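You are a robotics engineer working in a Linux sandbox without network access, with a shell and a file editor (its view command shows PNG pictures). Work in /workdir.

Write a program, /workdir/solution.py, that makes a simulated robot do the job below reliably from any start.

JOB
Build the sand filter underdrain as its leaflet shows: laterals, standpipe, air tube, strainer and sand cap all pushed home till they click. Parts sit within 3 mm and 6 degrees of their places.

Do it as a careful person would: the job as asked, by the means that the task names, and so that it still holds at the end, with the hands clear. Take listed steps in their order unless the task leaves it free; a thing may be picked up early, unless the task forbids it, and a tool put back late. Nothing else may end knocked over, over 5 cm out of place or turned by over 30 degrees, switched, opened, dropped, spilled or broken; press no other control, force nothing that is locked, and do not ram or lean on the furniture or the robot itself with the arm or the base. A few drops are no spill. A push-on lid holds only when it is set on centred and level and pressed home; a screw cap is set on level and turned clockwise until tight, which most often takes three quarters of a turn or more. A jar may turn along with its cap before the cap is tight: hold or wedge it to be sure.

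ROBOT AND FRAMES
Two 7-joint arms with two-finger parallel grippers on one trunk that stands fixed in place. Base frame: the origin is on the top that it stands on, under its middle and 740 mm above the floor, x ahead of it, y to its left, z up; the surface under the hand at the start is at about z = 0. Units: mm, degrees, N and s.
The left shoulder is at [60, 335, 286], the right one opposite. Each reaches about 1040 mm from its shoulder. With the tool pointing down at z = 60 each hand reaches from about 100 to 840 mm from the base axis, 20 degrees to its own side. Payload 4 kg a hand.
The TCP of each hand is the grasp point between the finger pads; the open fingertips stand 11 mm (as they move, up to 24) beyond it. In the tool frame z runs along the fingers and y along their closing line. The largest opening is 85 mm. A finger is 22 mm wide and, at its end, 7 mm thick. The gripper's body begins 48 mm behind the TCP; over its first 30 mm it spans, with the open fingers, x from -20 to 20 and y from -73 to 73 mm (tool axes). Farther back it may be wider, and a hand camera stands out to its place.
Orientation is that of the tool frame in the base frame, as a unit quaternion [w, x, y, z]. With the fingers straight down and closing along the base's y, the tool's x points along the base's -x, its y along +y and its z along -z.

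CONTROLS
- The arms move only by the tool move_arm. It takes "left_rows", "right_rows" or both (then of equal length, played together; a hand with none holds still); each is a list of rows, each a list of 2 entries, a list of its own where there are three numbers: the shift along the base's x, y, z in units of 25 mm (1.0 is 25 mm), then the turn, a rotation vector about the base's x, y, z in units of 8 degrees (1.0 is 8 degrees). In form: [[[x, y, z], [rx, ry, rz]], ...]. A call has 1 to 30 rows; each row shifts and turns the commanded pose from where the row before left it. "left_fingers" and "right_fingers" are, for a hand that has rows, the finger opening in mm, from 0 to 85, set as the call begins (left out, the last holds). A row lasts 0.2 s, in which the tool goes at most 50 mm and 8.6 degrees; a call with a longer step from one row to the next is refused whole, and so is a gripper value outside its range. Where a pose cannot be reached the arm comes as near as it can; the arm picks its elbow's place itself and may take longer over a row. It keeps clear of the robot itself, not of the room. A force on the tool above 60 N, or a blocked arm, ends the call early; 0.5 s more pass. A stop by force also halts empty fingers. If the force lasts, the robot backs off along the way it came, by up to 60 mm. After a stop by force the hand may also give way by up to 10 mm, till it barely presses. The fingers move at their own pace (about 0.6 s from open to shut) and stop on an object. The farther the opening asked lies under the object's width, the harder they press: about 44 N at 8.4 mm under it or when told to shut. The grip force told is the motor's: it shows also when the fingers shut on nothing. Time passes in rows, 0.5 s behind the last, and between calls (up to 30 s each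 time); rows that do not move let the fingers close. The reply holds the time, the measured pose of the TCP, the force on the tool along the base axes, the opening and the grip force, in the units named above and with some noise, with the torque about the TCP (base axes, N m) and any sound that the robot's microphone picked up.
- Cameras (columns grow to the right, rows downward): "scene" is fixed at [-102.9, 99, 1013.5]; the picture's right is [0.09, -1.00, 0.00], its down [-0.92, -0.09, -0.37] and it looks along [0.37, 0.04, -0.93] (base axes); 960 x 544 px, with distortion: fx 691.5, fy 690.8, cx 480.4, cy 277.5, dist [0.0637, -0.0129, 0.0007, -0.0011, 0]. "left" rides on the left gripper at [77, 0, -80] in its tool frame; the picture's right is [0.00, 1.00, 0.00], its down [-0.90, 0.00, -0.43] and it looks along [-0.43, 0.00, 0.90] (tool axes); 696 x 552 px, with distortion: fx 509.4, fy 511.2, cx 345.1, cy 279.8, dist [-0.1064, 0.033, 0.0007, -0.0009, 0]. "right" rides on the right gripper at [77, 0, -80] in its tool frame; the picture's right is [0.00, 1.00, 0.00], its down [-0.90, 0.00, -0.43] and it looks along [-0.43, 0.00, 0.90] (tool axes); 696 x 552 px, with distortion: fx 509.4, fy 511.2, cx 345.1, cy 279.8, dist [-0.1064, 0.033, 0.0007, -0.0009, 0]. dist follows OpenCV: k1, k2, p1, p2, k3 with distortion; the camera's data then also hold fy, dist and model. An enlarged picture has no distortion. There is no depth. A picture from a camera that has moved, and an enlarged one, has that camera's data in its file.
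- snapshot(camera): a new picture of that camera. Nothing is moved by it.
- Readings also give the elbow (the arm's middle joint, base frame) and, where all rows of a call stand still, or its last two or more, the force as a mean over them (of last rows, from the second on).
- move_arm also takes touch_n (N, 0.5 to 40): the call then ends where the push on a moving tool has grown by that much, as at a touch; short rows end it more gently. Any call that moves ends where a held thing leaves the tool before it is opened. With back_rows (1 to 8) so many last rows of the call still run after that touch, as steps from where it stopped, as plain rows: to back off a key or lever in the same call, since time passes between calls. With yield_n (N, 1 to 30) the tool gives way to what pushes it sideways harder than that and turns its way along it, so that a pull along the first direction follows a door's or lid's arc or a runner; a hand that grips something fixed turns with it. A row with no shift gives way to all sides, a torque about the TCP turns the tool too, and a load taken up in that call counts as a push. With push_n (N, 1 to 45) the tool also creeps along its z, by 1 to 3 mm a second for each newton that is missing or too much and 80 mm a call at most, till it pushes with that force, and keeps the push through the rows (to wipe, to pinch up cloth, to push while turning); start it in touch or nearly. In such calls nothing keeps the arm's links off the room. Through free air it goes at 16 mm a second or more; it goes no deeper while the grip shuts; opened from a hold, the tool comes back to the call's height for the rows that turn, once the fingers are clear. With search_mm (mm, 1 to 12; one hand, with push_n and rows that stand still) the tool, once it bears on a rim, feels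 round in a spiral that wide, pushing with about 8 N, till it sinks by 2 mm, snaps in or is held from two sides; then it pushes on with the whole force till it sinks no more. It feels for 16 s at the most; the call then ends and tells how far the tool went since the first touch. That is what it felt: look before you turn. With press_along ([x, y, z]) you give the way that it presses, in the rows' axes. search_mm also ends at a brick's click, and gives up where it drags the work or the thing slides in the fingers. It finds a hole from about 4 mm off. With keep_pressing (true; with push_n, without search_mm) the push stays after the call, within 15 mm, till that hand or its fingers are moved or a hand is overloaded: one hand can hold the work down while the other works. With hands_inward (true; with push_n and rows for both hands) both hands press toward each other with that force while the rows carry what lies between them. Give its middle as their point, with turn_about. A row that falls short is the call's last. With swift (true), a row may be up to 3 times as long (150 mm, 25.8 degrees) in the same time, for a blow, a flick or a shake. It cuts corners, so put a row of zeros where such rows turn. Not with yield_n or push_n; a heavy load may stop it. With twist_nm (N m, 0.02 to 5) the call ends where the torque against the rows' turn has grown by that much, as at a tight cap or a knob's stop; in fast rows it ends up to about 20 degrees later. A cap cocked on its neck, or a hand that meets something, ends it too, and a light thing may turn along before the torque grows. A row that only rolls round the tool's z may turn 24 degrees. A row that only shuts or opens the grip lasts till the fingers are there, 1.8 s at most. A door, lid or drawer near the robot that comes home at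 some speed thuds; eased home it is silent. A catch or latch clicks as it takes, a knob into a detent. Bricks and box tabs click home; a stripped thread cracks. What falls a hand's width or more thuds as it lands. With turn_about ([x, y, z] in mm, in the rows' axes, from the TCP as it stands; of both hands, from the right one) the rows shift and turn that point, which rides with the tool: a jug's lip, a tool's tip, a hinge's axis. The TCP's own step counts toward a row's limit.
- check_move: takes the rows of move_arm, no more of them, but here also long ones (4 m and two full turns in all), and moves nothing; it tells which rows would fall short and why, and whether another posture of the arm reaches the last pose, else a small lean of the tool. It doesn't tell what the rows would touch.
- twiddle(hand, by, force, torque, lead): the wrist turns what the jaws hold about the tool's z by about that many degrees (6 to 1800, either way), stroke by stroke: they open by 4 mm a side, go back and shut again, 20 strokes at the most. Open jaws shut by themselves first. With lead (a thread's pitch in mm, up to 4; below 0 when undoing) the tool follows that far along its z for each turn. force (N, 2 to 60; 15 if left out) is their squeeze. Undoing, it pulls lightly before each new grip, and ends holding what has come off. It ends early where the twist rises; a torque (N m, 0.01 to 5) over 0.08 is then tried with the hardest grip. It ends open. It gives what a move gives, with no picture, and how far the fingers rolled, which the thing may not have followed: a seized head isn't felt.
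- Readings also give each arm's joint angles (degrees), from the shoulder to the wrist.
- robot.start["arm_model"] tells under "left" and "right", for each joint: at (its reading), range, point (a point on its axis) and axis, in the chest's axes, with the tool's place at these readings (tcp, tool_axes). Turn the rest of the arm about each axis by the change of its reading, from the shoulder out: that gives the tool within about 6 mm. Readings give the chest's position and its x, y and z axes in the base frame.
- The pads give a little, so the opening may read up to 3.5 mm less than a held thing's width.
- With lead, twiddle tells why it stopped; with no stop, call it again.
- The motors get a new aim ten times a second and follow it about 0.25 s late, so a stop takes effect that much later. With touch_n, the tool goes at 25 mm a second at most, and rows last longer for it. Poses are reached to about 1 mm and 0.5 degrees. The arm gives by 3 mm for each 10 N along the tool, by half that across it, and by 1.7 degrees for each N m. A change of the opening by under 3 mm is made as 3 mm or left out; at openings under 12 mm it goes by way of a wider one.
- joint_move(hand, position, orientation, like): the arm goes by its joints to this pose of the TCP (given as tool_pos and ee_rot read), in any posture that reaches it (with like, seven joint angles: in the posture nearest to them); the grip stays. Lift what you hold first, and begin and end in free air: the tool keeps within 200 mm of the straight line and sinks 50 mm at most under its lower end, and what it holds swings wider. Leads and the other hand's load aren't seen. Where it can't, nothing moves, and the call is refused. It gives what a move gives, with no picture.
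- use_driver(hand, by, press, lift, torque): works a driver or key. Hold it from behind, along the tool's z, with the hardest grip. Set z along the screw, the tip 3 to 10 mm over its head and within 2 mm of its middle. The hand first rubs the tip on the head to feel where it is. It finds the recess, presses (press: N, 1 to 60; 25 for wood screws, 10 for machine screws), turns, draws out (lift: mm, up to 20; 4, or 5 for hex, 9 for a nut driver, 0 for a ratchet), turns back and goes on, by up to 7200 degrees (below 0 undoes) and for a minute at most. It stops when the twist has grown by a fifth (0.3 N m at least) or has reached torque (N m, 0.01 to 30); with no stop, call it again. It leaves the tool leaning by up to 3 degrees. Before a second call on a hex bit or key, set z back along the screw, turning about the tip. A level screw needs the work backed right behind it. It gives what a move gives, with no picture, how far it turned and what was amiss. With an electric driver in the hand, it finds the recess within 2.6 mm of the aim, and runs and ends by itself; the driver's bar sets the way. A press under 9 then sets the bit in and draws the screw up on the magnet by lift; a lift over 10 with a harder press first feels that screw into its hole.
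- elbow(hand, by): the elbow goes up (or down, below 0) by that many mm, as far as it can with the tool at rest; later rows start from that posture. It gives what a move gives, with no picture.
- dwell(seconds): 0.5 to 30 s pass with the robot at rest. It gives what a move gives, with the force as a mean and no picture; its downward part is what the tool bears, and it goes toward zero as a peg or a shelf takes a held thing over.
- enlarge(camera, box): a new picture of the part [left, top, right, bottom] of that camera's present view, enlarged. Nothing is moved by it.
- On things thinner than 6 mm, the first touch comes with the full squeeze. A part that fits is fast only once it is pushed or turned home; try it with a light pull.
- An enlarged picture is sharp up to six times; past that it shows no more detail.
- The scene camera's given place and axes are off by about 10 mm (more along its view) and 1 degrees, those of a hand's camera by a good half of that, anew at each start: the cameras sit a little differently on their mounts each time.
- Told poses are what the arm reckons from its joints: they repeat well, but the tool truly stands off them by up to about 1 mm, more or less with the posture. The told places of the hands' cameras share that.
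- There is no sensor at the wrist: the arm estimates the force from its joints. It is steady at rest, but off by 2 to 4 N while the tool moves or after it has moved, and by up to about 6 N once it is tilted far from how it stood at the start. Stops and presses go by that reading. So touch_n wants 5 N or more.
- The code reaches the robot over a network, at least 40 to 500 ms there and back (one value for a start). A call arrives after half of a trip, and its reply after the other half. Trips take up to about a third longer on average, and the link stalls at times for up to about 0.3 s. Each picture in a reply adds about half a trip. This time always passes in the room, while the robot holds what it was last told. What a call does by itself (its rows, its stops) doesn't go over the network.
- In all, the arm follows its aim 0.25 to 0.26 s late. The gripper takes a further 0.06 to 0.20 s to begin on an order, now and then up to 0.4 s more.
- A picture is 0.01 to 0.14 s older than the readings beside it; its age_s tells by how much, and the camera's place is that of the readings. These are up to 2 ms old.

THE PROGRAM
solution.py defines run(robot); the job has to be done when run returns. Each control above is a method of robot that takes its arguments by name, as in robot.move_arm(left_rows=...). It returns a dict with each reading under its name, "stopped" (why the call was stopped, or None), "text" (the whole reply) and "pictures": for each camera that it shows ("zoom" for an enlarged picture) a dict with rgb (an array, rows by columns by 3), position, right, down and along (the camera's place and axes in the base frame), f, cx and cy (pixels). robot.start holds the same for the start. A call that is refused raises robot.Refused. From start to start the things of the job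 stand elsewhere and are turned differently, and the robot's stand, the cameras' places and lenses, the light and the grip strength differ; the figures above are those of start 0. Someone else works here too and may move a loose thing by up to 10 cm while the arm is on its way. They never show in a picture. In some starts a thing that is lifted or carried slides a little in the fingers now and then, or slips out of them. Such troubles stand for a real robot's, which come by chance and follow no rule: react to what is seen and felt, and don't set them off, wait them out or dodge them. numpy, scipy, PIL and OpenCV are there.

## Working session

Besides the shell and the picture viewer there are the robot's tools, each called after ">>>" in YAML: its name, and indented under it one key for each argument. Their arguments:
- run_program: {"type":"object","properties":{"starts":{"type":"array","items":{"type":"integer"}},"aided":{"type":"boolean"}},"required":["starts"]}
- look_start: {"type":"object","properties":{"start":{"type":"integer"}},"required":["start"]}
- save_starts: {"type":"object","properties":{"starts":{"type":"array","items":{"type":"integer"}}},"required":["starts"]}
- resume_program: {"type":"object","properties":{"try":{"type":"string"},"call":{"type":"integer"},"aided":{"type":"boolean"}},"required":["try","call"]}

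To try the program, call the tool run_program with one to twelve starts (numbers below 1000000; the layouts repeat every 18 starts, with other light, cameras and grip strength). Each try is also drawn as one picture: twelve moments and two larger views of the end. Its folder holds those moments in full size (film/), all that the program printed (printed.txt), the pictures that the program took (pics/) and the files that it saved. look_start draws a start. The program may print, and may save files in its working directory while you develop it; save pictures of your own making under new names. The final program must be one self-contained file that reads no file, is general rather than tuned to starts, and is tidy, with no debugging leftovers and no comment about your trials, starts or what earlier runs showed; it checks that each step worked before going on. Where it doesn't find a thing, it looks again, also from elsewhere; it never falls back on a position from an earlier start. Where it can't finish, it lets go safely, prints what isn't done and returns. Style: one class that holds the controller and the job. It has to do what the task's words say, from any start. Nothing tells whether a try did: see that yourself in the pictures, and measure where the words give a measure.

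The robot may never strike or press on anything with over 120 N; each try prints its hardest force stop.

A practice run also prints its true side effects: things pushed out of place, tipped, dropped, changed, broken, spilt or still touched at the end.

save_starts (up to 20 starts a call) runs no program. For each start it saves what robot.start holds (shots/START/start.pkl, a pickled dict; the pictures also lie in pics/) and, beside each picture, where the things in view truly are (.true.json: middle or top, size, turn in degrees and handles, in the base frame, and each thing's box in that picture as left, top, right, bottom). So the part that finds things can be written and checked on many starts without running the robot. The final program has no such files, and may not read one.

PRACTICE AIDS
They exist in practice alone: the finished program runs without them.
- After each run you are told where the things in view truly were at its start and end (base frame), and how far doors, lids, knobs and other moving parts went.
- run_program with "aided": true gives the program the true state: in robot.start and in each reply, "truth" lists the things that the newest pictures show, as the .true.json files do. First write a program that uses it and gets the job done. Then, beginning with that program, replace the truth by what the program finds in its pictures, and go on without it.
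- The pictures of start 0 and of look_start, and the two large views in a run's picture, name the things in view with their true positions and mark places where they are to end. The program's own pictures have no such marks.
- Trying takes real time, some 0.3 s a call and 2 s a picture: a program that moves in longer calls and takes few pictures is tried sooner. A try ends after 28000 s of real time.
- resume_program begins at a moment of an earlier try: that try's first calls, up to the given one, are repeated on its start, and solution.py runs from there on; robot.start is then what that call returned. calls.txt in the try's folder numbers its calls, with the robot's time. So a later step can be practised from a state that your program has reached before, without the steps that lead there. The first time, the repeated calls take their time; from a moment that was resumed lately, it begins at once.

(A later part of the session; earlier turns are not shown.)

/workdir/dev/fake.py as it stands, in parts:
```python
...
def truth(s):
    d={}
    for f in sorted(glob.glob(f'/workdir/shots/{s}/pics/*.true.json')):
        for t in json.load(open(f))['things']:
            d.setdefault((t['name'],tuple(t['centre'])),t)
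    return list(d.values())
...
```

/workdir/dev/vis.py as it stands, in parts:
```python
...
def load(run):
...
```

```bash
cd /workdir; cat src/40_sight.py src/45_find.py
```

```text
    # ------------------------------------------------------------------ pictures

    @staticmethod
    def camera_pose(picture):
        axes = np.array([picture["right"], picture["down"], picture["along"]]).T
        return frame(picture["position"], Rotation.from_matrix(axes).as_matrix())

    def view_of(self, hand, picture):
        """A picture with its lens, and the balls of the robot that may hide things in it."""
        fingers = hand_balls(self.now[hand + "_width"])
        fingers = fingers[fingers[:, 2] > -65]
        centres, radii = self.arm_balls(OTHER[hand], self.joints(OTHER[hand])[None],
                                        self.carried_balls(OTHER[hand]))
        screens = np.r_[np.c_[moved(self.tool(hand), fingers[:, :3]), fingers[:, 3] + 2],
                        np.c_[centres[0], radii]]
        return Record(hand=hand, rgb=np.asarray(picture["rgb"], np.float32), screens=screens,
                      told=self.camera_pose(picture), centre=(picture["cx"], picture["cy"]),
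                      focal=(picture["f"], picture.get("fy", picture["f"])),
                      lens=picture.get("dist", np.zeros(5)))

    def snapshot(self, hand):
        self.command("dwell", seconds=0.5)
        return self.view_of(hand, self.robot.snapshot(camera=hand)["pictures"][hand])

    def enlarged(self, view, points):
        """A sharper picture of these points, while the camera stands as it did for the view."""
        size = np.array(view.rgb.shape[1::-1])
        pixels = self.project(view, points).clip(0, size)
        half = size / 2 * np.clip((np.ptp(pixels, axis=0) / size).max(), 0.2, 0.95)
        middle = ((pixels.min(0) + pixels.max(0)) / 2).clip(half, size - half)
        box = np.r_[middle - half, middle + half].astype(int).tolist()
        return self.view_of(view.hand, self.robot.enlarge(camera=view.hand, box=box)["pictures"]["zoom"])

    def eye(self, view):
        return view.told @ self.arms[view.hand].correction

    def project(self, view, points):
        seen = moved(inv(self.eye(view)), points)
        x, y = np.moveaxis(seen[..., :2] / seen[..., 2:].clip(1), -1, 0).clip(-1.5, 1.5)
        k1, k2, p1, p2, k3 = view.lens
        r2 = x * x + y * y
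        gain = 1 + r2 * (k1 + r2 * (k2 + r2 * k3))
        return np.stack([x * gain + 2 * p1 * x * y + p2 * (r2 + 2 * x * x),
                         y * gain + 2 * p2 * x * y + p1 * (r2 + 2 * y * y)], -1) * view.focal + view.centre

    def in_sight(self, view, points, solids=()):
        """Which points lie in the picture, hidden neither by the robot nor by the solids."""
        eye, pixels = self.eye(view)[:3, 3], self.project(view, points)
        seen = ((pixels > 4) & (pixels < np.array(view.rgb.shape[1::-1]) - 5)).all(1)
        rays, depth = unit(points - eye), norm(points - eye, axis=1)[:, None]
        offsets = view.screens[:, :3] - eye
        along = (rays @ offsets.T).clip(0, depth)
        miss = (offsets ** 2).sum(1) - along * (2 * rays @ offsets.T - along)
        seen &= (miss > view.screens[:, 3] ** 2).all(1)
        if len(solids) and seen.any():
            back = np.geomspace(2, min(depth.min() * 0.7, 330), 44)[:, None]
            samples = points[seen, None] - back * rays[seen, None]
            seen[seen] = distance(solids, samples, 0).min(1) > -0.6
        return seen

    # ------------------------------------------------------------------ fitting outlines

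    @staticmethod
    def outline(kind, eye, spacing, fine):
        """Points along the edges that show from the eye, and the edges' directions.

        Creases count only between faces that look wider than fine.
        """
        points, ways, lines = [], [], list(KINDS[kind].lines)
        for offset, section in KINDS[kind].turned:
            section, centre = np.array(section, float), offset * X
            faces = (np.roll(section, -1, axis=0) - section)[:, ::-1] * (1, -1)
            away, bearing = np.hypot(*(eye - centre)[:2]), np.arctan2(*(eye - centre)[1::-1])
            for k, (radius, height) in enumerate(section):
                if radius == 0:
                    continue
                angles = np.linspace(0, 2 * np.pi, int(6.3 * radius / spacing) + 8, endpoint=False)
                toward = unit(np.c_[away * np.cos(angles - bearing) - radius,
                                    np.full(len(angles), eye[2] - height)])
                before, after = toward @ faces[k - 1], toward @ faces[k]
                angles = angles[(before * after < 0) | (np.minimum(before, after) > fine)]
                outward = np.c_[np.cos(angles), np.sin(angles), 0 * angles]
                points.append(centre + radius * outward + height * Z)
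                ways.append(np.cross(Z, outward))
                if faces[k, 0] > 2:
                    grazing = radius - faces[k, 1] / faces[k, 0] * (eye[2] - height)
                    for side in (-1, 1) if abs(grazing) < away else ():
                        outward = turn(Z, np.degrees(bearing + side * np.arccos(grazing / away))) @ X
                        lines.append([centre + r * outward + z * Z
                                      for r, z in (section[k], section[(k + 1) % len(section)])])
        for radius, height in KINDS[kind].stripes if fine < 0.8 else ():
            outward = turn(Z, np.arange(0, 360, 115 * spacing / radius)) @ X
            outward = outward[outward @ unit(eye - height * Z) > 0.4]
            points.append(radius * outward + height * Z)
            ways.append(np.cross(Z, outward))
        for a, b in np.array(lines, float):
            count = int(norm(b - a) / spacing + 0.7)
            points.append(a + np.outer((np.arange(count) + 0.5) / max(count, 1), b - a))
            ways.append(np.tile(unit(b - a), (count, 1)))
        return np.concatenate(points), np.concatenate(ways)

    @staticmethod
    def contrast(view, pixels, normals, step, count):
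        """The strength of edges along each normal, count steps to either side of its pixel."""
        image = cv2.GaussianBlur(view.rgb, None, 0.4 * step) if step > 1.5 else view.rgb
        across = np.arange(-count, count + 1)[:, None] * step * normals[:, None]
        along = (normals[:, None, ::-1] * (1, -1)) * max(step, 1.2)
        profile = sum(cv2.remap(image, (pixels[:, None] + across + k * along).astype(np.float32),
                                None, cv2.INTER_LINEAR, borderMode=cv2.BORDER_REPLICATE)
                      for k in (-1, 0, 1)) / 3
        slope = gaussian_filter1d(profile, 1.1, axis=1, order=1, mode="nearest")
        grey = slope.mean(2, keepdims=True)
        strength = np.sqrt(grey[..., 0] ** 2 + 2 * ((slope - grey) ** 2).sum(2))
        return strength / (profile.mean((1, 2))[:, None] + 30) / FAINT_EDGE

    def fit(self, view, kind, pose, spread, axes=np.eye(3), solids=(), focus=None):
        """The pose near a guess that lays a kind's outline on the picture's edges.

        spread: how far the guess may be off, along and about the given axes. focus: the span
        of the part's length that counts. The result tells what share of the outline is in
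        sight and what share of that lies on edges, or is None if too little shows.
        """
        shape = KINDS[kind]
        low, high = focus or (0, shape.length)
        pivot = frame(moved(pose, Z[None] * (low + high) / 2)[0], axes)
        scale = view.focal[0] / norm(self.eye(view)[:3, 3] - pivot[:3, 3])
        grain = max(1, 0.13 * scale)
        spacing = max(3 * grain / scale, shape.radius / 30, (high - low) / 100)
        state, spread = np.zeros(6), np.array(spread, float)

        def posed(state):
            return pivot @ screw(state * spread) @ inv(pivot) @ pose

        for stage, width in enumerate((1, 0.3, 0, 0, 0, 0)):
            if stage < 3:
                eye = (inv(posed(state)) @ self.eye(view))[:3, 3]
                points, ways = self.outline(kind, eye, spacing, 2.5 * grain / scale)
                seen = (points[:, 2] >= low - 0.1) & (points[:, 2] <= high + 0.1)
                rays = points[:, None] + np.arange(1.5, 70, 1.3)[:, None] * unit(eye - points)[:, None]
                seen &= distance(shape.solids, rays, 0).min(1) > -0.6
                whole = seen.sum()
                seen &= self.in_sight(view, moved(posed(state), points), solids)
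                if seen.sum() < 15:
                    return None
                points, ways = points[seen], ways[seen]
            pixels = self.project(view, moved(posed(state), points))
            normals = unit(self.project(view, moved(posed(state), points + 0.1 * ways)) - pixels)
            normals = normals[:, ::-1] * (1, -1)
            nudged = self.project(view, moved(posed(state + 0.01 * np.eye(6)), points))
            rates = ((nudged - pixels) * normals).sum(2).T / 0.01
            if width:
                reach = 2.5 * width * np.percentile(norm(rates, axis=1), 80) + 4 * grain
                step = max(grain, reach / 36)
                table = self.contrast(view, pixels, normals, step, int(reach / step))
                state = self.best_overlay(table, rates / step, state, width)
                continue
            table = self.contrast(view, pixels, normals, 0.7 * grain, 8)
            left, middle, right = table[:, :-2], table[:, 1:-1], table[:, 2:]
            offsets = np.arange(-7, 8) + (right - left) / (4 * middle - 2 * left - 2 * right).clip(1e-6)
            merit = middle ** 2 / (1 + middle ** 2) * ((middle > left) & (middle >= right))
            pick = np.arange(len(table)), np.argmax(merit * np.exp(-(offsets / 4) ** 2), axis=1)
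            offsets, merit = 0.7 * grain * offsets[pick].clip(-8, 8), merit[pick]
            weights = merit / (1 + (offsets / (grain * (1.2 if stage < 4 else 0.7))) ** 2)
            weights *= 80 / max(len(weights), 40) / grain ** 2
            normal = (rates.T * weights) @ rates + np.eye(6)
            state = state + np.linalg.solve(normal, rates.T @ (weights * offsets) - state)
        hits = merit * np.exp(-(offsets / (1.5 * grain)) ** 2)
        return Record(pose=posed(state), share=hits.mean(), shown=len(hits) / whole,
                      evidence=(hits - 0.45).sum() * spacing, view=view, points=points,
                      normals=normals, marks=(pixels * normals).sum(1) + offsets, weights=weights)

    def best_overlay(self, table, rates, state, width):
        """A random search, narrowing as it goes, for the state that meets the most edges."""
        table = table ** 2 / (2 + table ** 2)
        rows, middle = np.arange(len(table)), table.shape[1] // 2
        mean, scatter = np.zeros(6), np.eye(6) * width ** 2
        for _ in range(7):
            draws = self.random.multivariate_normal(mean, scatter, 700, method="cholesky")
            blur = 0.2 * np.sqrt(((rates @ scatter) * rates).sum(1).mean()) + 0.3
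            index = np.rint(draws @ rates.T + middle).astype(int).clip(0, 2 * middle)
            merit = gaussian_filter1d(table, blur, axis=1)[rows, index].mean(1)
            best = np.argsort(0.004 * ((state + draws) ** 2).sum(1) - merit)[:35]
            mean = draws[best].mean(0)
            scatter = 0.85 * np.cov(draws[best].T) + 0.1 * scatter
        return state + mean

    def calibrate(self, hand, fits):
        """Finds how the camera truly sits on the hand, from fits of the hub; gives the hub's pose."""
        arm, guess = self.arms[hand], fits[0].pose
        guess = frame((*guess[:2, 3], BOARD_TOP), turn(Z, np.degrees(np.arctan2(*guess[1::-1, 0]))))
        spread = np.r_[6, 6, 6, 1, 1, 1, 20, 20, 0.4, 0.2, 0.2, 5, [0.35] * 3 * len(fits)]

        def misfit(state):
            steps = state * spread
            arm.correction, errors = screw(steps[:6]), [state]
            for fit, stray in zip(fits, steps[12:].reshape(-1, 3)):
                pixels = self.project(fit.view, moved(guess @ screw(steps[6:12]), fit.points) + stray)
                errors.append(((pixels * fit.normals).sum(1) - fit.marks) * np.sqrt(fit.weights))
            return np.concatenate(errors)

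        steps = least_squares(misfit, np.zeros(len(spread))).x * spread
        arm.correction = screw(steps[:6])
        return guess @ screw(steps[6:12])

    # ------------------------------------------------------------------ finding things

    def chart(self, view):
        """The table from above as colours against the board's wood, and where it can be seen."""
        points = CHART.reshape(-1, 3)
        clear = self.in_sight(view, points) & (distance(self.room, points, 5) > 3)
        pixels = self.project(view, CHART).astype(np.float32)
        colours = np.log(8 + cv2.remap(cv2.GaussianBlur(view.rgb, None, 0.8), pixels, None,
                                       cv2.INTER_LINEAR))
        clear = clear.reshape(CHART.shape[:2])
        board = self.board.pose if self.board.pose is not None else frame(MIDDLE)
        wood = clear & (np.abs(moved(inv(board), CHART)[..., :2]) < (130, 220)).all(2)
        if wood.sum() > 3000:
            self.arms[view.hand].wood = np.median(colours[wood], axis=0)
        red, green, blue = np.moveaxis(colours - self.arms[view.hand].wood, -1, 0)
        return Record(view=view, clear=clear, tints=np.dstack([red - green, blue - green, green]))

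    def floor(self, point):
        """The height of the board or the table at a point."""
        if self.board.pose is None:
            return 0
        return BOARD_TOP * (np.abs(moved(inv(self.board.pose), point[None])[0, :2]) < (165, 310)).all()

    @staticmethod
    def resting(kind, tilt):
        """The pose of a part that stands (0), lies (90) or is upside down (180) at the origin."""
        shape = KINDS[kind]
        height = shape.radius if tilt == 90 else shape.length / 2
        return frame(height * Z, turn(Y, tilt)) @ frame(-shape.length / 2 * Z)

    def patches(self, chart, kind):
        """Where a kind's colour shows in its shape, best first, each with the poses to try."""
        shape, eye = KINDS[kind], self.eye(chart.view)[:3, 3]
        low, high = np.array(shape.colour).T
        tinted = ((chart.tints > low) & (chart.tints < high)).all(2).astype(np.float32)
        for thing in self.things:
            if thing.pose is not None and thing.kind != "board" and kind != "board":
                for pose, size in self.solids_of(thing.kind, thing.pose):
                    corners = moved(pose, CORNERS * np.add(size[:3], 1.5)) - eye
                    shadow = eye + corners * (CHART[0, 0, 2] - eye[2]) / corners[:, 2:].clip(None, -1)
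                    cells = ((shadow - CHART[0, 0])[:, 1::-1] / CELL).round().astype(np.int32)
                    cv2.fillConvexPoly(tinted, cv2.convexHull(cells), 0)
        tinted[~chart.clear] = 0.25
        half = int(max(np.hypot(shape.length / 2, shape.radius), 45) / CELL) + 8
        cells = np.moveaxis(np.mgrid[-half:half + 1, -half:half + 1, :1], 0, -1)[:, :, 0] * CELL
        maps = []
        for tilt in shape.rests:
            rest = self.resting(kind, tilt)
            height = moved(rest, shape.length / 2 * Z[None])[0, 2]
            shrink = (eye[2] - BOARD_TOP - height) / (eye[2] - CHART[0, 0, 2])
            away = distance(self.solids_of(kind, rest), cells * shrink + (height - 0.5) * Z, 20)
            solid = distance([(p, (*s[:4], 0)) for p, s in self.solids_of(kind, rest)],
                             cells * shrink + (height - 0.5) * Z, 20)
            inside = (solid if tilt == 90 or kind == "cap" else away) <= 0
            around = (solid > 5) & (solid < 13)
            stencil = (inside / inside.sum() - 0.7 * around / around.sum()).astype(np.float32)
            yaws = {"board": range(-30, 31, 3), "hub": range(-30, 30, 6), "brace": range(0, 360, 10)}.get(
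                kind, np.arange(0, 180, min(15, 550 / max(shape.length, 1))) if tilt == 90 else [0])
            scores = np.array([cv2.filter2D(tinted, -1, cv2.warpAffine(
                stencil, cv2.getRotationMatrix2D((half, half), float(yaw), 1), stencil.shape),
                borderType=cv2.BORDER_CONSTANT) for yaw in yaws])
            maps.append((rest, height, scores.max(0), np.take(yaws, scores.argmax(0))))
        best = np.max([scores for _, _, scores, _ in maps], axis=0)
        rows, columns = np.indices(best.shape)
        while best.max() > 0.35:
            peak = np.unravel_index(best.argmax(), best.shape)
            near = np.hypot(rows - peak[0], columns - peak[1]) * CELL < max(25, shape.radius * 1.5)
            poses = []
            for rest, height, scores, yaws in maps:
                cell = np.unravel_index(np.argmax(scores * near), best.shape)
                height += self.floor(CHART[cell]) + shape.raised
                place = eye + (CHART[cell] - eye) * (eye[2] - height) / (eye[2] - CHART[cell][2])
                place[2] = self.floor(place) + shape.raised
                twins = shape.twins if rest[2, 2] ** 2 < 0.5 or kind == "hub" else [0]
                poses += [frame(place, turn(Z, yaws[cell] + twin)) @ rest for twin in twins]
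            best[near] = 0
            yield poses

    def settle(self, view, thing, poses, slack=1.0):
        """The best fit of a thing that rests on the table, near any of the poses."""
        shape, solids = KINDS[thing.kind], self.solids(without=[thing])[len(self.room):]
        spread = np.array([4, 4, 2 + shape.raised / 2, 1.5, 1.5, np.clip(300 / max(shape.length, 2 * shape.radius), 1, 10)])
        spread[[0, 1, 5]] *= slack
        fits = [self.fit(view, thing.kind, pose, spread, solids=solids) for pose in poses]
        for pose in poses if shape.radius < 30 and shape.length <= 50 else ():
            edge = np.abs(moved(inv(self.board.pose), pose[None, :3, 3])[0, :2]) - (165, 310)
            if abs(edge.max()) < 45:
                outward = self.board.pose[:3, edge.argmax()] * np.sign((pose - self.board.pose)[edge.argmax(), 3])
                middle = frame(moved(pose, shape.length / 2 * Z[None])[0])
                for tilt in (10, 25):
                    tipped = middle @ spin(np.cross(Z, outward), tilt) @ inv(middle) @ pose
                    fit = self.fit(view, thing.kind, tipped, spread + (0, 0, 3, 5, 5, 0), solids=solids)
                    if fit:
                        fit.evidence -= 10
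                        fits.append(fit)
        return max(filter(None, fits), key=lambda fit: fit.evidence, default=None)

    def search(self, chart, thing):
        """Looks for a lost thing all over a chart."""
        shape = KINDS[thing.kind]
        for _, poses in zip(range(4), self.patches(chart, thing.kind)):
            view = chart.view
            if thing.kind not in ("board", "hub"):
                size = np.array([shape.radius, shape.radius, shape.length / 2]) + 22
                view = self.enlarged(view, moved(poses[0], CORNERS * size + shape.length / 2 * Z))
            fit = self.settle(view, thing, poses, 2 if shape.radius > 30 else 1)
            if fit and fit.share > 0.45 and fit.shown > 0.5:
                thing.pose = fit.pose
                return fit
        return None
```

```bash
cd /workdir; cat solution.py; for f in dev/fake.py dev/vis.py dev/t4.py dev/t3.py; do echo "#### $f"; cat $f; done
```

```text
import sys, time, pickle
sys.path.insert(0,'/workdir/dev')
from main import *
def run(robot):
    b=Builder(robot); log=[]
    SL=[(a,c) for a in (0,-10,10,-20,20) for c in (0,-10,10,-20,20)]
    def snap(h,tag,pts=None):
        if pts is None: b.command('dwell',seconds=0.5)
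        keep=[]; vo=b.view_of
        b.view_of=lambda h,p:(keep.append(p),vo(h,p))[1]
        v=b.snapshot(h) if pts is None else b.enlarged(log[-1]['v'],pts)
        b.view_of=vo
        log.append(dict(tag=tag,hand=h,pic=keep[0],tool=b.tool(h),width=b.now[h+'_width'],truth=robot.start['truth'],q={k:b.joints(k) for k in OTHER},v=v if pts is None else log[-1]['v']))
        return v
    h='right'; b.rest('left')
    b.aim_camera(h,np.array([270,85,0]),560,(0,),SL); v=snap(h,'over')
    b.room=list(STAND); ch=b.chart(v); b.search(ch,b.board); b.room=STAND+[(b.board.pose@p,z) for p,z in SURROUNDINGS]; b.search(ch,b.hub)
    fits=[b.fit(v,'hub',b.hub.pose,(7,7,10,1,1,2))]; H=b.hub.pose[:3,3]
    for head,sl,d,off in ((70,(-20,0),200,(40,-30,0)),(0,(0,30),190,(0,40,0)),(-70,(20,0),200,(-20,-40,0))):
        b.aim_camera(h,H+(0,0,45)+off,d,(head,head-15,head+15),np.array(SL)+sl); v=snap(h,'hub'); fits.append(b.fit(v,'hub',b.hub.pose,(7,7,10,1,1,2)))
    b.hub.pose=b.calibrate(h,fits); H=b.hub.pose[:3,3]
    for tag,P,sl,size,d in (('hubside',(0,0,40),(-60,0),60,260),('hubside',(0,0,40),(60,0),60,260),('lat0',(-4,195,18),(0,0),24,250),('lat1',(-4,295,18),(0,0),24,250),('pipe0',(-115,-282,22),(0,0),26,250),('pipec',(32,-282,22),(0,0),26,250),('pipe1',(115,-282,22),(0,20),26,250),('tube0',(169,-62,18),(0,0),12,250)):
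        if b.aim_camera(h,H+P,d,(0,45,-45,90,-90,135,-135),np.array(SL)/2+sl):
            snap(h,'x'); snap(h,tag,H+P+CORNERS*size*(0.75,0.75,0.3))
    for e in log: e.pop('v')
    pickle.dump(log,open('log.pkl','wb'))
#### dev/fake.py
"""kinematic stand-in for the robot, for planner tests"""
import pickle, json, glob, numpy as np, copy
import main as M
from main import *
np.set_printoptions(precision=1, suppress=True, linewidth=170)
def truth(s):
    d={}
    for f in sorted(glob.glob(f'/workdir/shots/{s}/pics/*.true.json')):
        for t in json.load(open(f))['things']:
            d.setdefault((t['name'],tuple(t['centre'])),t)
    return list(d.values())
class Fake:
    class Refused(Exception): pass
    def __init__(s,n):
        s.start=pickle.load(open(f'/workdir/shots/{n}/start.pkl','rb')); s.state={k:v for k,v in s.start.items() if k!='pictures'}
        s.k=Builder(s); s.t=0; s.calls=0
    def setq(s,h,q):
        T=s.k.forward(h,np.array([q],float))[0][0]
        s.state[h+'_joint angles']=list(q); s.state[h+'_tool_pos']=T[:3,3].tolist(); s.state[h+'_ee_rot']=np.roll(Rotation.from_matrix(T[:3,:3]).as_quat(),1).tolist()
    def reply(s):
        s.calls+=1; s.state['stopped']=None; s.state['time_s']=s.t; s.k.now=dict(s.state); return dict(s.state)
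    def joint_move(s,hand,position,orientation,like):
        s.t+=0.9+np.abs(np.array(like)-s.state[hand+'_joint angles']).max()/20; s.setq(hand,like); return s.reply()
    def dwell(s,seconds): s.t+=seconds; return s.reply()
    def move_arm(s,**kw):
        for h in OTHER:
            if h+'_fingers' in kw: s.state[h+'_width']=kw[h+'_fingers']
            q=np.array(s.state[h+'_joint angles'],float); T=s.k.forward(h,q[None])[0][0]
            for sh,r in kw.get(h+'_rows',[]):
                T=frame(T[:3,3]+25*np.array(sh),Rotation.from_rotvec(8*np.array(r),degrees=True).as_matrix()@T[:3,:3]); q=s.k.follow(h,q[None],T[None])[0][0]; s.t+=0.2
            s.setq(h,q)
        s.t+=0.7; return s.reply()
#### dev/vis.py
import sys,time,glob,pickle; sys.path.insert(0,'/workdir/dev')
from fake import *
np.set_printoptions(precision=2, suppress=True, linewidth=170)
NAMES={'tube brace':'brace','diffuser basket':'basket','air strainer':'strainer','sand cap':'cap','slotted lateral':'lateral','grey standpipe':'standpipe','air tube':'air tube','underdrain hub':'hub','underdrain board':'board'}
RUNS=sorted(glob.glob('/workdir/runs/01[45]_*'))
def load(run):
    n=int(run.split('start')[1]); r=Fake(n%18); b=Builder(r); log=pickle.load(open(run+'/log.pkl','rb')); tr={}
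    for e in log:
        for h in OTHER: r.setq(h,e['q'][h])
        h=e['hand']; r.state[h+'_width']=e['width']; r.state[h+'_tool_pos']=e['tool'][:3,3]; r.state[h+'_ee_rot']=np.roll(Rotation.from_matrix(e['tool'][:3,:3]).as_quat(),1)
        b.now=r.reply(); e['view']=b.view_of(h,e['pic'])
        for t in e['truth'] or []:
            if t['name'] in NAMES: tr.setdefault((NAMES[t['name']],round(t['centre'][0]/20) if 'lateral' in t['name'] else 0),t)
    return n,b,log,tr
def draw(b,f,scale=1,img=None,col=(0,255,0)):
    v=f.view
    if img is None: img=cv2.resize(v.rgb[:,:,::-1].astype(np.uint8),None,fx=scale,fy=scale,interpolation=cv2.INTER_CUBIC)
    px=b.project(v,moved(f.pose,f.points)); w=f.weights/f.weights.max()
    for p,k in zip(px,w): cv2.circle(img,tuple(np.rint(((p+0.5)*scale-0.5)*16).astype(int)),14,col if k>0.3 else (0,0,255),-1,cv2.LINE_AA,4)
    return img
def crop(b,f,img,scale,size=400):
    px=b.project(f.view,moved(f.pose,f.points))*scale; c=(px.min(0)+px.max(0))/2; r=np.ptp(px,axis=0).max()/2*1.15+4
    M=np.array([[size/2/r,0,size/2-c[0]*size/2/r],[0,size/2/r,size/2-c[1]*size/2/r]])
    return cv2.warpAffine(img,M,(size,size),flags=cv2.INTER_AREA)
def sheet(ims,cols,out='/workdir/pics/a.png'):
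    ims=list(ims); ims+=[0*ims[0]]*(-len(ims)%cols)
    cv2.imwrite(out,np.vstack([np.hstack(ims[i:i+cols]) for i in range(0,len(ims),cols)]))
def calib(b,log,tr,verbose=False):
    H=frame((*tr['hub',0]['centre'][:2],9)); out={}
    for h in OTHER:
        vs=[e['view'] for e in log if e['hand']==h and e['tag'] in('over','hub')]
        fits=[b.fit(v,'hub',H,(7,7,6,1,1,2)) for v in vs]; P=b.calibrate(h,fits)
        fits=[b.fit(v,'hub',P,(1.5,1.5,1.5,.5,.5,.5)) for v in vs]; P=b.calibrate(h,fits); out[h]=fits
        C=b.arms[h].correction
        if verbose: print(h[0],C[:3,3],Rotation.from_matrix(C[:3,:3]).as_rotvec(degrees=True),'hub err',(P-H)[:3,3],Rotation.from_matrix(P[:3,:3]).as_rotvec(degrees=True),'share',np.array([f.share for f in fits]),'dz',np.array([f.pose[2,3]-9 for f in fits]))
    return out
#### dev/t4.py
from vis import *
cal=pickle.load(open('cal.pkl','rb')); ims=[]; FOUND={}
for run in RUNS:
    n,b,log,tr=load(run); t0=time.time(); b.room=list(STAND)
    for h in OTHER: b.arms[h].correction=cal[run][h]
    zs=[e['view'] for e in log if e['tag'].startswith('zoom')]
    def enl(view,pts):
        for z in zs:
            if np.abs(b.project(z,pts.mean(0)[None])-(348,275)).max()<130 and np.ptp(pts,axis=0).max()<150: return z
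        return view
    b.enlarged=enl
    ch=b.chart(log[0]['view']); out=[]
    for th in b.things:
        f=b.search(ch,th)
        if th.kind=='board':
            b.room=STAND+[(th.pose@p,z) for p,z in SURROUNDINGS]; ch=b.chart(log[0]['view'])
        if not f: out.append(th.kind+' NONE'); continue
        FOUND.setdefault(run,[]).append((th.kind,f.pose))
        c=moved(f.pose,np.array([[-11.5*(th.kind=='brace'),0,KINDS[th.kind].length/2+5*(th.kind=='board')]]))[0]
        t=min((t for (k,_),t in tr.items() if k==th.kind),key=lambda t:norm(t['centre']-c)); err=c-t['centre']
        tilt=np.degrees(np.arccos(f.pose[2,2]))
        bad=norm(err)>3 or abs(tilt-t['tilt'])>5 or (th.kind=='lateral' and f.pose[1,2]<0.99) or (th.kind=='standpipe' and f.pose[0,2]<0.99) or (th.kind=='hub' and f.pose[0,0]<.99)
        out.append(f'{th.kind[:4]} {f.share:.2f}'+(f' BAD{err} {tilt:.0f}/{t["tilt"]} {f.pose[:2,2]}' if bad else ''))
        if th.kind in('brace','basket','strainer','cap'): ims.append(crop(b,f,draw(b,f,2),2,230))
    print(n,round(time.time()-t0),' '.join(out))
pickle.dump(FOUND,open('found.pkl','wb'))
sheet(ims,8)
#### dev/t3.py
from vis import *
S={}; cal={}
def col(rgb,wood):
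    l=np.log((rgb+8)/(wood+8)); return np.stack([l[...,0]-l[...,1],l[...,2]-l[...,1],l[...,1]],-1)
for run in RUNS:
    n,b,log,tr=load(run); calib(b,log,tr); cal[run]={h:b.arms[h].correction for h in OTHER}
    H=np.array(tr['hub',0]['centre'])
    for e in log:
        if e['tag']!='over': continue
        v=e['view']
        def at(P):
            P=np.array(P,float).reshape(-1,3); P=P[b.in_sight(v,P)]
            if not len(P): return np.zeros((0,3))
            return cv2.remap(v.rgb,b.project(v,P).astype(np.float32)[None],None,cv2.INTER_LINEAR)[0]
        g=np.mgrid[190:450:6,-150:330:6,9:10].reshape(3,-1).T; wood=np.median(at(g),0)
        S.setdefault('woodabs',[]).append(col(wood,np.ones(3)*128)[None])
        def add(k,P): S.setdefault(k,[]).append(col(at(P),wood))
        w=np.mgrid[-110:140:5,80:170:5,-35:-34].reshape(3,-1).T+H; add('wood',w)
        add('mat',np.mgrid[-260:-160:5,-100:200:5,-44:-43].reshape(3,-1).T+H)
        add('hub',H+np.c_[np.cos(np.arange(-2.5,2.5,.1))*33,np.sin(np.arange(-2.5,2.5,.1))*33,np.full(50,11)])
        add('leaflet',np.mgrid[230:231,-200:300:5,-6:-5].reshape(3,-1).T+H)
        add('shirt',np.mgrid[-60:40:5,-400:-370:5,-34:-33].reshape(3,-1).T+H)
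        add('shorts',np.mgrid[0:60:5,350:380:5,-34:-33].reshape(3,-1).T+H)
        for (k,_),t in tr.items():
            c=np.array(t['centre'])
            if k=='lateral': add(k,c+np.mgrid[-9:10:2,-40:55:2,0:1].reshape(3,-1).T)
            if k=='standpipe': add(k,c+np.mgrid[-100:100:5,-11:12:2,0:1].reshape(3,-1).T)
            if k=='air tube': add(k,c+np.mgrid[-1:2:1,-100:100:5,0:1].reshape(3,-1).T)
            if k=='cap': add(k,c+np.mgrid[-11:12:2,-11:12:2,5:6].reshape(3,-1).T)
            if k=='strainer': add(k,c+np.mgrid[-4:5:1,-4:5:1,0:1].reshape(3,-1).T)
            a=np.arange(0,6.28,.1)
            if k=='basket' and t['tilt']==0: add(k,c+np.c_[20*np.cos(a),20*np.sin(a),25+0*a])
            if k=='basket' and t['tilt']==90: add('basket lying',c+np.mgrid[-16:17:2,-16:17:2,0:1].reshape(3,-1).T)
            if k=='brace':
                cc=col(at(c+np.mgrid[-35:36:1,-35:36:1,3:4].reshape(3,-1).T),wood); S.setdefault(k,[]).append(cc[np.argsort(cc[:,1])[:350]])
pickle.dump(cal,open('cal.pkl','wb'))
for k,v in S.items():
    v=[x for x in v if len(x)]; a=np.concatenate(v); m=np.array([np.median(x,0) for x in v])
    print(f'{k:13s}','p5',np.percentile(a,5,0),'p50',np.percentile(a,50,0),'p95',np.percentile(a,95,0),'medians',m.min(0),m.max(0))
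```

View /workdir/start0/pics/000_scene.png

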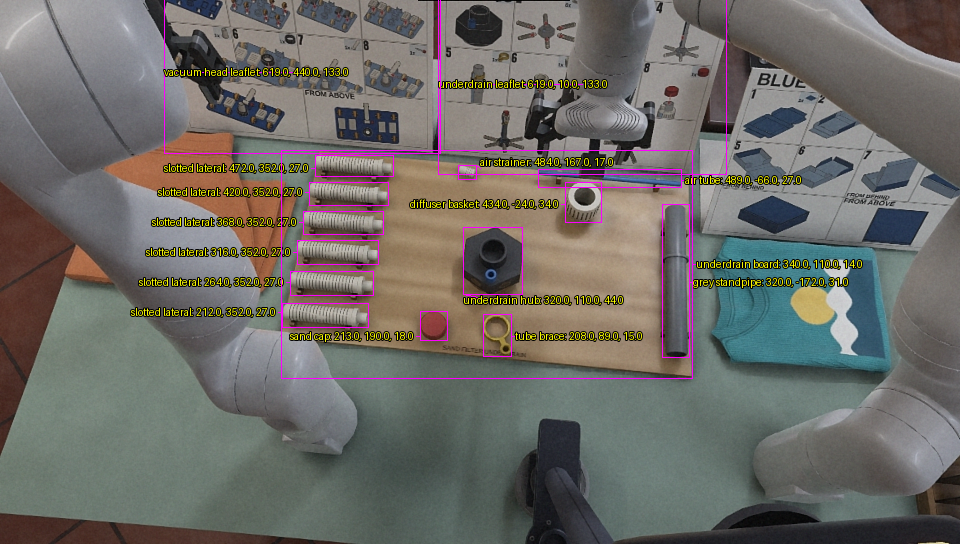

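```bash
cd /workdir; ls runs; ls pics; cat shots/0/pics/000_scene.true.json | python3 -c "
import json,sys
d=json.load(sys.stdin)
for t in d['things']: print(t)
print({k:v for k,v in d.items() if k!='things'})"
```

```text
002_start1
003_start0
004_start0
005_start0
006_start0
007_start0
008_start0
009_start0
010_start0
011_start0
012_start0
013_start0
014_start4
014_start6
015_start10
015_start14
015_start36
015_start37
015_start38
015_start39
015_start41
015_start43
015_start47
015_start49
015_start52
015_start53
016_start3
a.png
m0.png
m1.png
{'name': 'tube brace', 'centre': [208.0, 89.0, 15.0], 'size': [41.0, 64.0, 12.0], 'yaw': -62.0, 'tilt': 0, 'foot_top_z': [9.0, 21.0], 'box': [483, 314, 511, 356]}
{'name': 'diffuser basket', 'centre': [434.0, -24.0, 34.0], 'size': [53.0, 50.0, 50.0], 'yaw': 149.0, 'tilt': 0, 'foot_top_z': [9.0, 59.0], 'box': [565, 182, 601, 222]}
{'name': 'slotted lateral', 'centre': [212.0, 352.0, 27.0], 'size': [28.0, 28.0, 124.0], 'yaw': 0.0, 'tilt': 90, 'foot_top_z': [11.0, 43.0], 'box': [282, 303, 368, 327]}
{'name': 'slotted lateral', 'centre': [264.0, 352.0, 27.0], 'size': [28.0, 28.0, 124.0], 'yaw': 0.0, 'tilt': 90, 'foot_top_z': [11.0, 43.0], 'box': [290, 271, 373, 295]}
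{'name': 'slotted lateral', 'centre': [316.0, 352.0, 27.0], 'size': [28.0, 28.0, 124.0], 'yaw': 0.0, 'tilt': 90, 'foot_top_z': [11.0, 43.0], 'box': [297, 240, 378, 264]}
{'name': 'slotted lateral', 'centre': [368.0, 352.0, 27.0], 'size': [28.0, 28.0, 124.0], 'yaw': 0.0, 'tilt': 90, 'foot_top_z': [11.0, 43.0], 'box': [303, 211, 383, 234]}
{'name': 'slotted lateral', 'centre': [420.0, 352.0, 27.0], 'size': [28.0, 28.0, 124.0], 'yaw': 0.0, 'tilt': 90, 'foot_top_z': [11.0, 43.0], 'box': [309, 182, 388, 205]}
{'name': 'slotted lateral', 'centre': [472.0, 352.0, 27.0], 'size': [28.0, 28.0, 124.0], 'yaw': 0.0, 'tilt': 90, 'foot_top_z': [11.0, 43.0], 'box': [315, 155, 393, 176]}
{'name': 'grey standpipe', 'centre': [320.0, -172.0, 31.0], 'size': [39.0, 39.0, 240.0], 'yaw': -90.0, 'tilt': 90, 'foot_top_z': [9.0, 53.0], 'box': [662, 204, 689, 357]}
{'name': 'air tube', 'centre': [489.0, -66.0, 27.0], 'size': [8.0, 8.0, 232.0], 'yaw': 180.0, 'tilt': 90, 'foot_top_z': [22.0, 32.0], 'box': [538, 169, 681, 187]}
{'name': 'air strainer', 'centre': [484.0, 167.0, 17.0], 'size': [16.0, 16.0, 26.0], 'yaw': -103.0, 'tilt': 90, 'foot_top_z': [9.0, 25.0], 'box': [458, 165, 476, 179]}
{'name': 'sand cap', 'centre': [213.0, 190.0, 18.0], 'size': [40.0, 40.0, 18.0], 'yaw': -81.0, 'tilt': 0, 'foot_top_z': [9.0, 27.0], 'box': [420, 311, 447, 340]}
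{'name': 'underdrain hub', 'centre': [320.0, 110.0, 44.0], 'size': [88.0, 102.0, 70.0], 'yaw': -90.0, 'tilt': 0, 'foot_top_z': [9.0, 79.0], 'box': [463, 227, 522, 294]}
{'name': 'underdrain board', 'centre': [340.0, 110.0, 14.0], 'size': [620.0, 330.0, 27.0], 'yaw': -90.0, 'tilt': 0, 'foot_top_z': [0.0, 27.0], 'box': [281, 150, 692, 378]}
{'name': 'underdrain leaflet', 'centre': [619.0, 10.0, 133.0], 'size': [420.0, 193.0, 265.0], 'yaw': -90.0, 'tilt': 0, 'foot_top_z': [0.0, 265.0], 'box': [438, -2, 726, 174]}
{'name': 'vacuum head leaflet', 'centre': [619.0, 440.0, 133.0], 'size': [420.0, 193.0, 265.0], 'yaw': -90.0, 'tilt': 0, 'foot_top_z': [0.0, 265.0], 'box': [164, -3, 440, 153]}
{'time_s': 0.0}
```

```bash
cd /workdir/dev; cat > lay.py <<'E'
from fake import *
for s in range(18):
    tr=truth(s); H=np.array([t for t in tr if 'hub' in t['name']][0]['centre'])
    out=[]
    for nm in ('brace','basket','strainer','sand cap'):
        t=[t for t in tr if nm in t['name']]
        if not t: out.append(nm+' ?'); continue
        t=t[0]; d=np.array(t['centre'])-H
        out.append(f"{nm[-6:]} ({d[0]:5.0f},{d[1]:5.0f},z{t['centre'][2]:3.0f}) y{t['yaw']:5.0f} t{t['tilt']:3.0f}")
    print(f'{s:2d}',H[:2].astype(int),' | '.join(out))
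E
python3 lay.py; cat /workdir/runs/013_start0/printed.txt | head -80; ls /workdir/runs/013_start0 /workdir/runs/012_start0
```

```text
 0 [320 110] brace ( -112,  -21,z 15) y  -62 t  0 | basket (  114, -134,z 34) y  149 t  0 | rainer (  164,   57,z 17) y -103 t 90 | nd cap ( -107,   80,z 18) y  -81 t  0
 1 [320  60] brace (  132,  -62,z 15) y    3 t  0 | basket ( -123,  -80,z 34) y  -77 t  0 | rainer (   -2, -214,z 17) y -168 t 90 | nd cap ( -115,   98,z 18) y  143 t  0
 2 [270  60] brace ( -107, -185,z 15) y   69 t  0 | basket ( -126,  -49,z 34) y -167 t  0 | rainer ( -172,   20,z  8) y  135 t 90 | nd cap (  121, -205,z 18) y   54 t  0
 3 [320  60] brace (   94, -112,z 15) y  -17 t  0 | basket (  -63, -207,z 34) y   69 t  0 | rainer ( -136,   35,z 17) y -140 t 90 | nd cap (  -88, -124,z 18) y   40 t  0
 4 [270 110] brace ( -117,   17,z 15) y  -12 t  0 | basket (  102,   17,z 34) y -105 t  0 | rainer (   47,  -77,z 17) y   19 t 90 | nd cap ( -152,  -91,z 16) y   71 t 22
 5 [270  60] brace ( -134,   10,z 15) y  112 t  0 | basket ( -134,  -68,z 34) y  103 t  0 | rainer ( -103,   78,z 17) y -153 t 90 | nd cap (  -28, -189,z 18) y   66 t  0
 6 [320  60] brace ( -105,  118,z 15) y   94 t  0 | basket ( -208, -130,z 25) y -103 t 90 | rainer (   78, -139,z 17) y  151 t 90 | nd cap ( -136,    1,z 18) y  114 t  0
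 7 [270 110] brace ? | basket ? | rainer (   86,   -2,z 17) y -152 t 90 | nd cap (   98,  -86,z 18) y  -35 t  0
 8 [270 110] brace ( -136,   32,z 15) y  154 t  0 | basket (  -66, -116,z 34) y  113 t  0 | rainer ( -128,  107,z 17) y  -77 t 90 | nd cap (  121,  -54,z 18) y  -26 t  0
 9 [270 110] brace (  121, -114,z 15) y   20 t  0 | basket ( -114,  -91,z 34) y  -25 t  0 | rainer (  133,  104,z 17) y -103 t 90 | nd cap (  -11, -119,z 18) y  110 t  0
10 [320 110] brace ( -149,  -29,z 14) y -154 t 28 | basket (  -82, -114,z 34) y  106 t  0 | rainer (  170,  144,z 17) y   91 t 90 | nd cap (  121, -142,z 18) y -161 t  0
11 [320  60] brace (  -87, -128,z 15) y -146 t  0 | basket (  -31, -216,z 34) y   10 t  0 | rainer (  159,  149,z 17) y   53 t 90 | nd cap (  -93,  -21,z 18) y -117 t  0
12 [270 110] brace (  135,   74,z 15) y  -29 t  0 | basket (  -48, -106,z 34) y  171 t  0 | rainer (  -25, -179,z 17) y   51 t 90 | nd cap ( -133, -143,z 18) y   -9 t  0
13 [270 110] brace (  -72, -134,z 15) y -115 t  0 | basket (  111,  -72,z 34) y  117 t  0 | rainer ( -130,   45,z 17) y  150 t 90 | nd cap (  -60, -221,z 18) y   85 t  0
14 [270 110] brace (  129, -108,z 15) y  179 t  0 | basket ( -203,   -9,z 25) y  -81 t 90 | rainer ( -108,   73,z 17) y  106 t 90 | nd cap (   16,  -96,z 18) y    8 t  0
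15 [320  60] brace (  109,  -80,z 15) y  145 t  0 | basket (  115, -171,z 34) y   79 t  0 | rainer (  -90, -110,z 17) y   96 t 90 | nd cap ( -107, -163,z 18) y  -30 t  0
16 [270 110] brace ( -137,  -24,z 15) y  106 t  0 | basket (  134,  109,z 34) y   24 t  0 | rainer (  -49, -156,z 17) y  164 t 90 | nd cap (   50,  -90,z 18) y   55 t  0
17 [320  60] brace ( -133,  -63,z 15) y  109 t  0 | basket (   90, -181,z 34) y  -94 t  0 | rainer (  -65, -163,z 17) y  -11 t 90 | nd cap ( -153, -148,z 16) y -137 t 21
 t 82.8 [334.6 -60.7 251.5] z [ 0.28  0.33 -0.9 ] F [1.2, 0.3, 0.1] T [-0.18, 0.23, 0.13] w 7.6 44.2 q [-39  15 -93 124  28  34  74]  
 t 82.8 [399.9 375.  312.9] z [-0.29 -0.95 -0.14] F [-0.6, 0.7, 1.3] T [0.31, -0.21, 0.08] w 85.2 0.2 q [ -57   53  -34   83  149 -108  -48]  
[[334.68 -60.36 251.82]
 [325.86 -52.89 249.41]
 [316.84 -45.97 247.73]
 [307.6  -39.57 246.75]
 [298.1  -33.65 246.41]
 [288.32 -28.2  246.66]
 [278.23 -23.22 247.43]
 [267.84 -18.72 248.66]
 [257.14 -14.73 250.28]]
REFUSED [-19 -21 -87 135  38  18  97] [257. -15. 250.] it found no way there; nothing moved 0.3
want [-36  10 -92 124  29  32  77] [326. -53. 249.] dev [ 1  1  0  0  2  1 -2] 1.1 1.1 
want [-34   6 -91 126  30  30  79] [317. -46. 248.] dev [ 1  0  0  0  1  0 -2] 1.1 1.2 
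want [-31   1 -90 127  31  28  82] [308. -40. 247.] dev [ 3  1  2  0  2  1 -2] 1.0 1.2 
want [-29  -2 -90 129  33  26  85] [298. -34. 246.] dev [-1  0  0  0 -1  0  2] 1.1 1.6 
want [-26  -7 -89 130  34  24  88] [288. -28. 247.] dev [ 0  1  0  0  1  0 -1] 1.1 1.1 
want [-24 -11 -88 132  35  22  91] [278. -23. 247.] dev [ 0  1 -1  0  1  0 -1] 1.0 1.2 
want [-21 -16 -87 133  36  20  94] [268. -19. 249.] dev [ 0  0 -1  0  2  0 -1] 1.0 1.1 
want [-19 -21 -87 135  38  18  97] [257. -15. 250.] dev [ 0  0 -1  0  2  0 -3] 1.1 1.1 
/workdir/runs/012_start0:
calls.txt
film
film.png
pics
printed.txt
solution.py

/workdir/runs/013_start0:
calls.txt
film
film.png
printed.txt
solution.py
```

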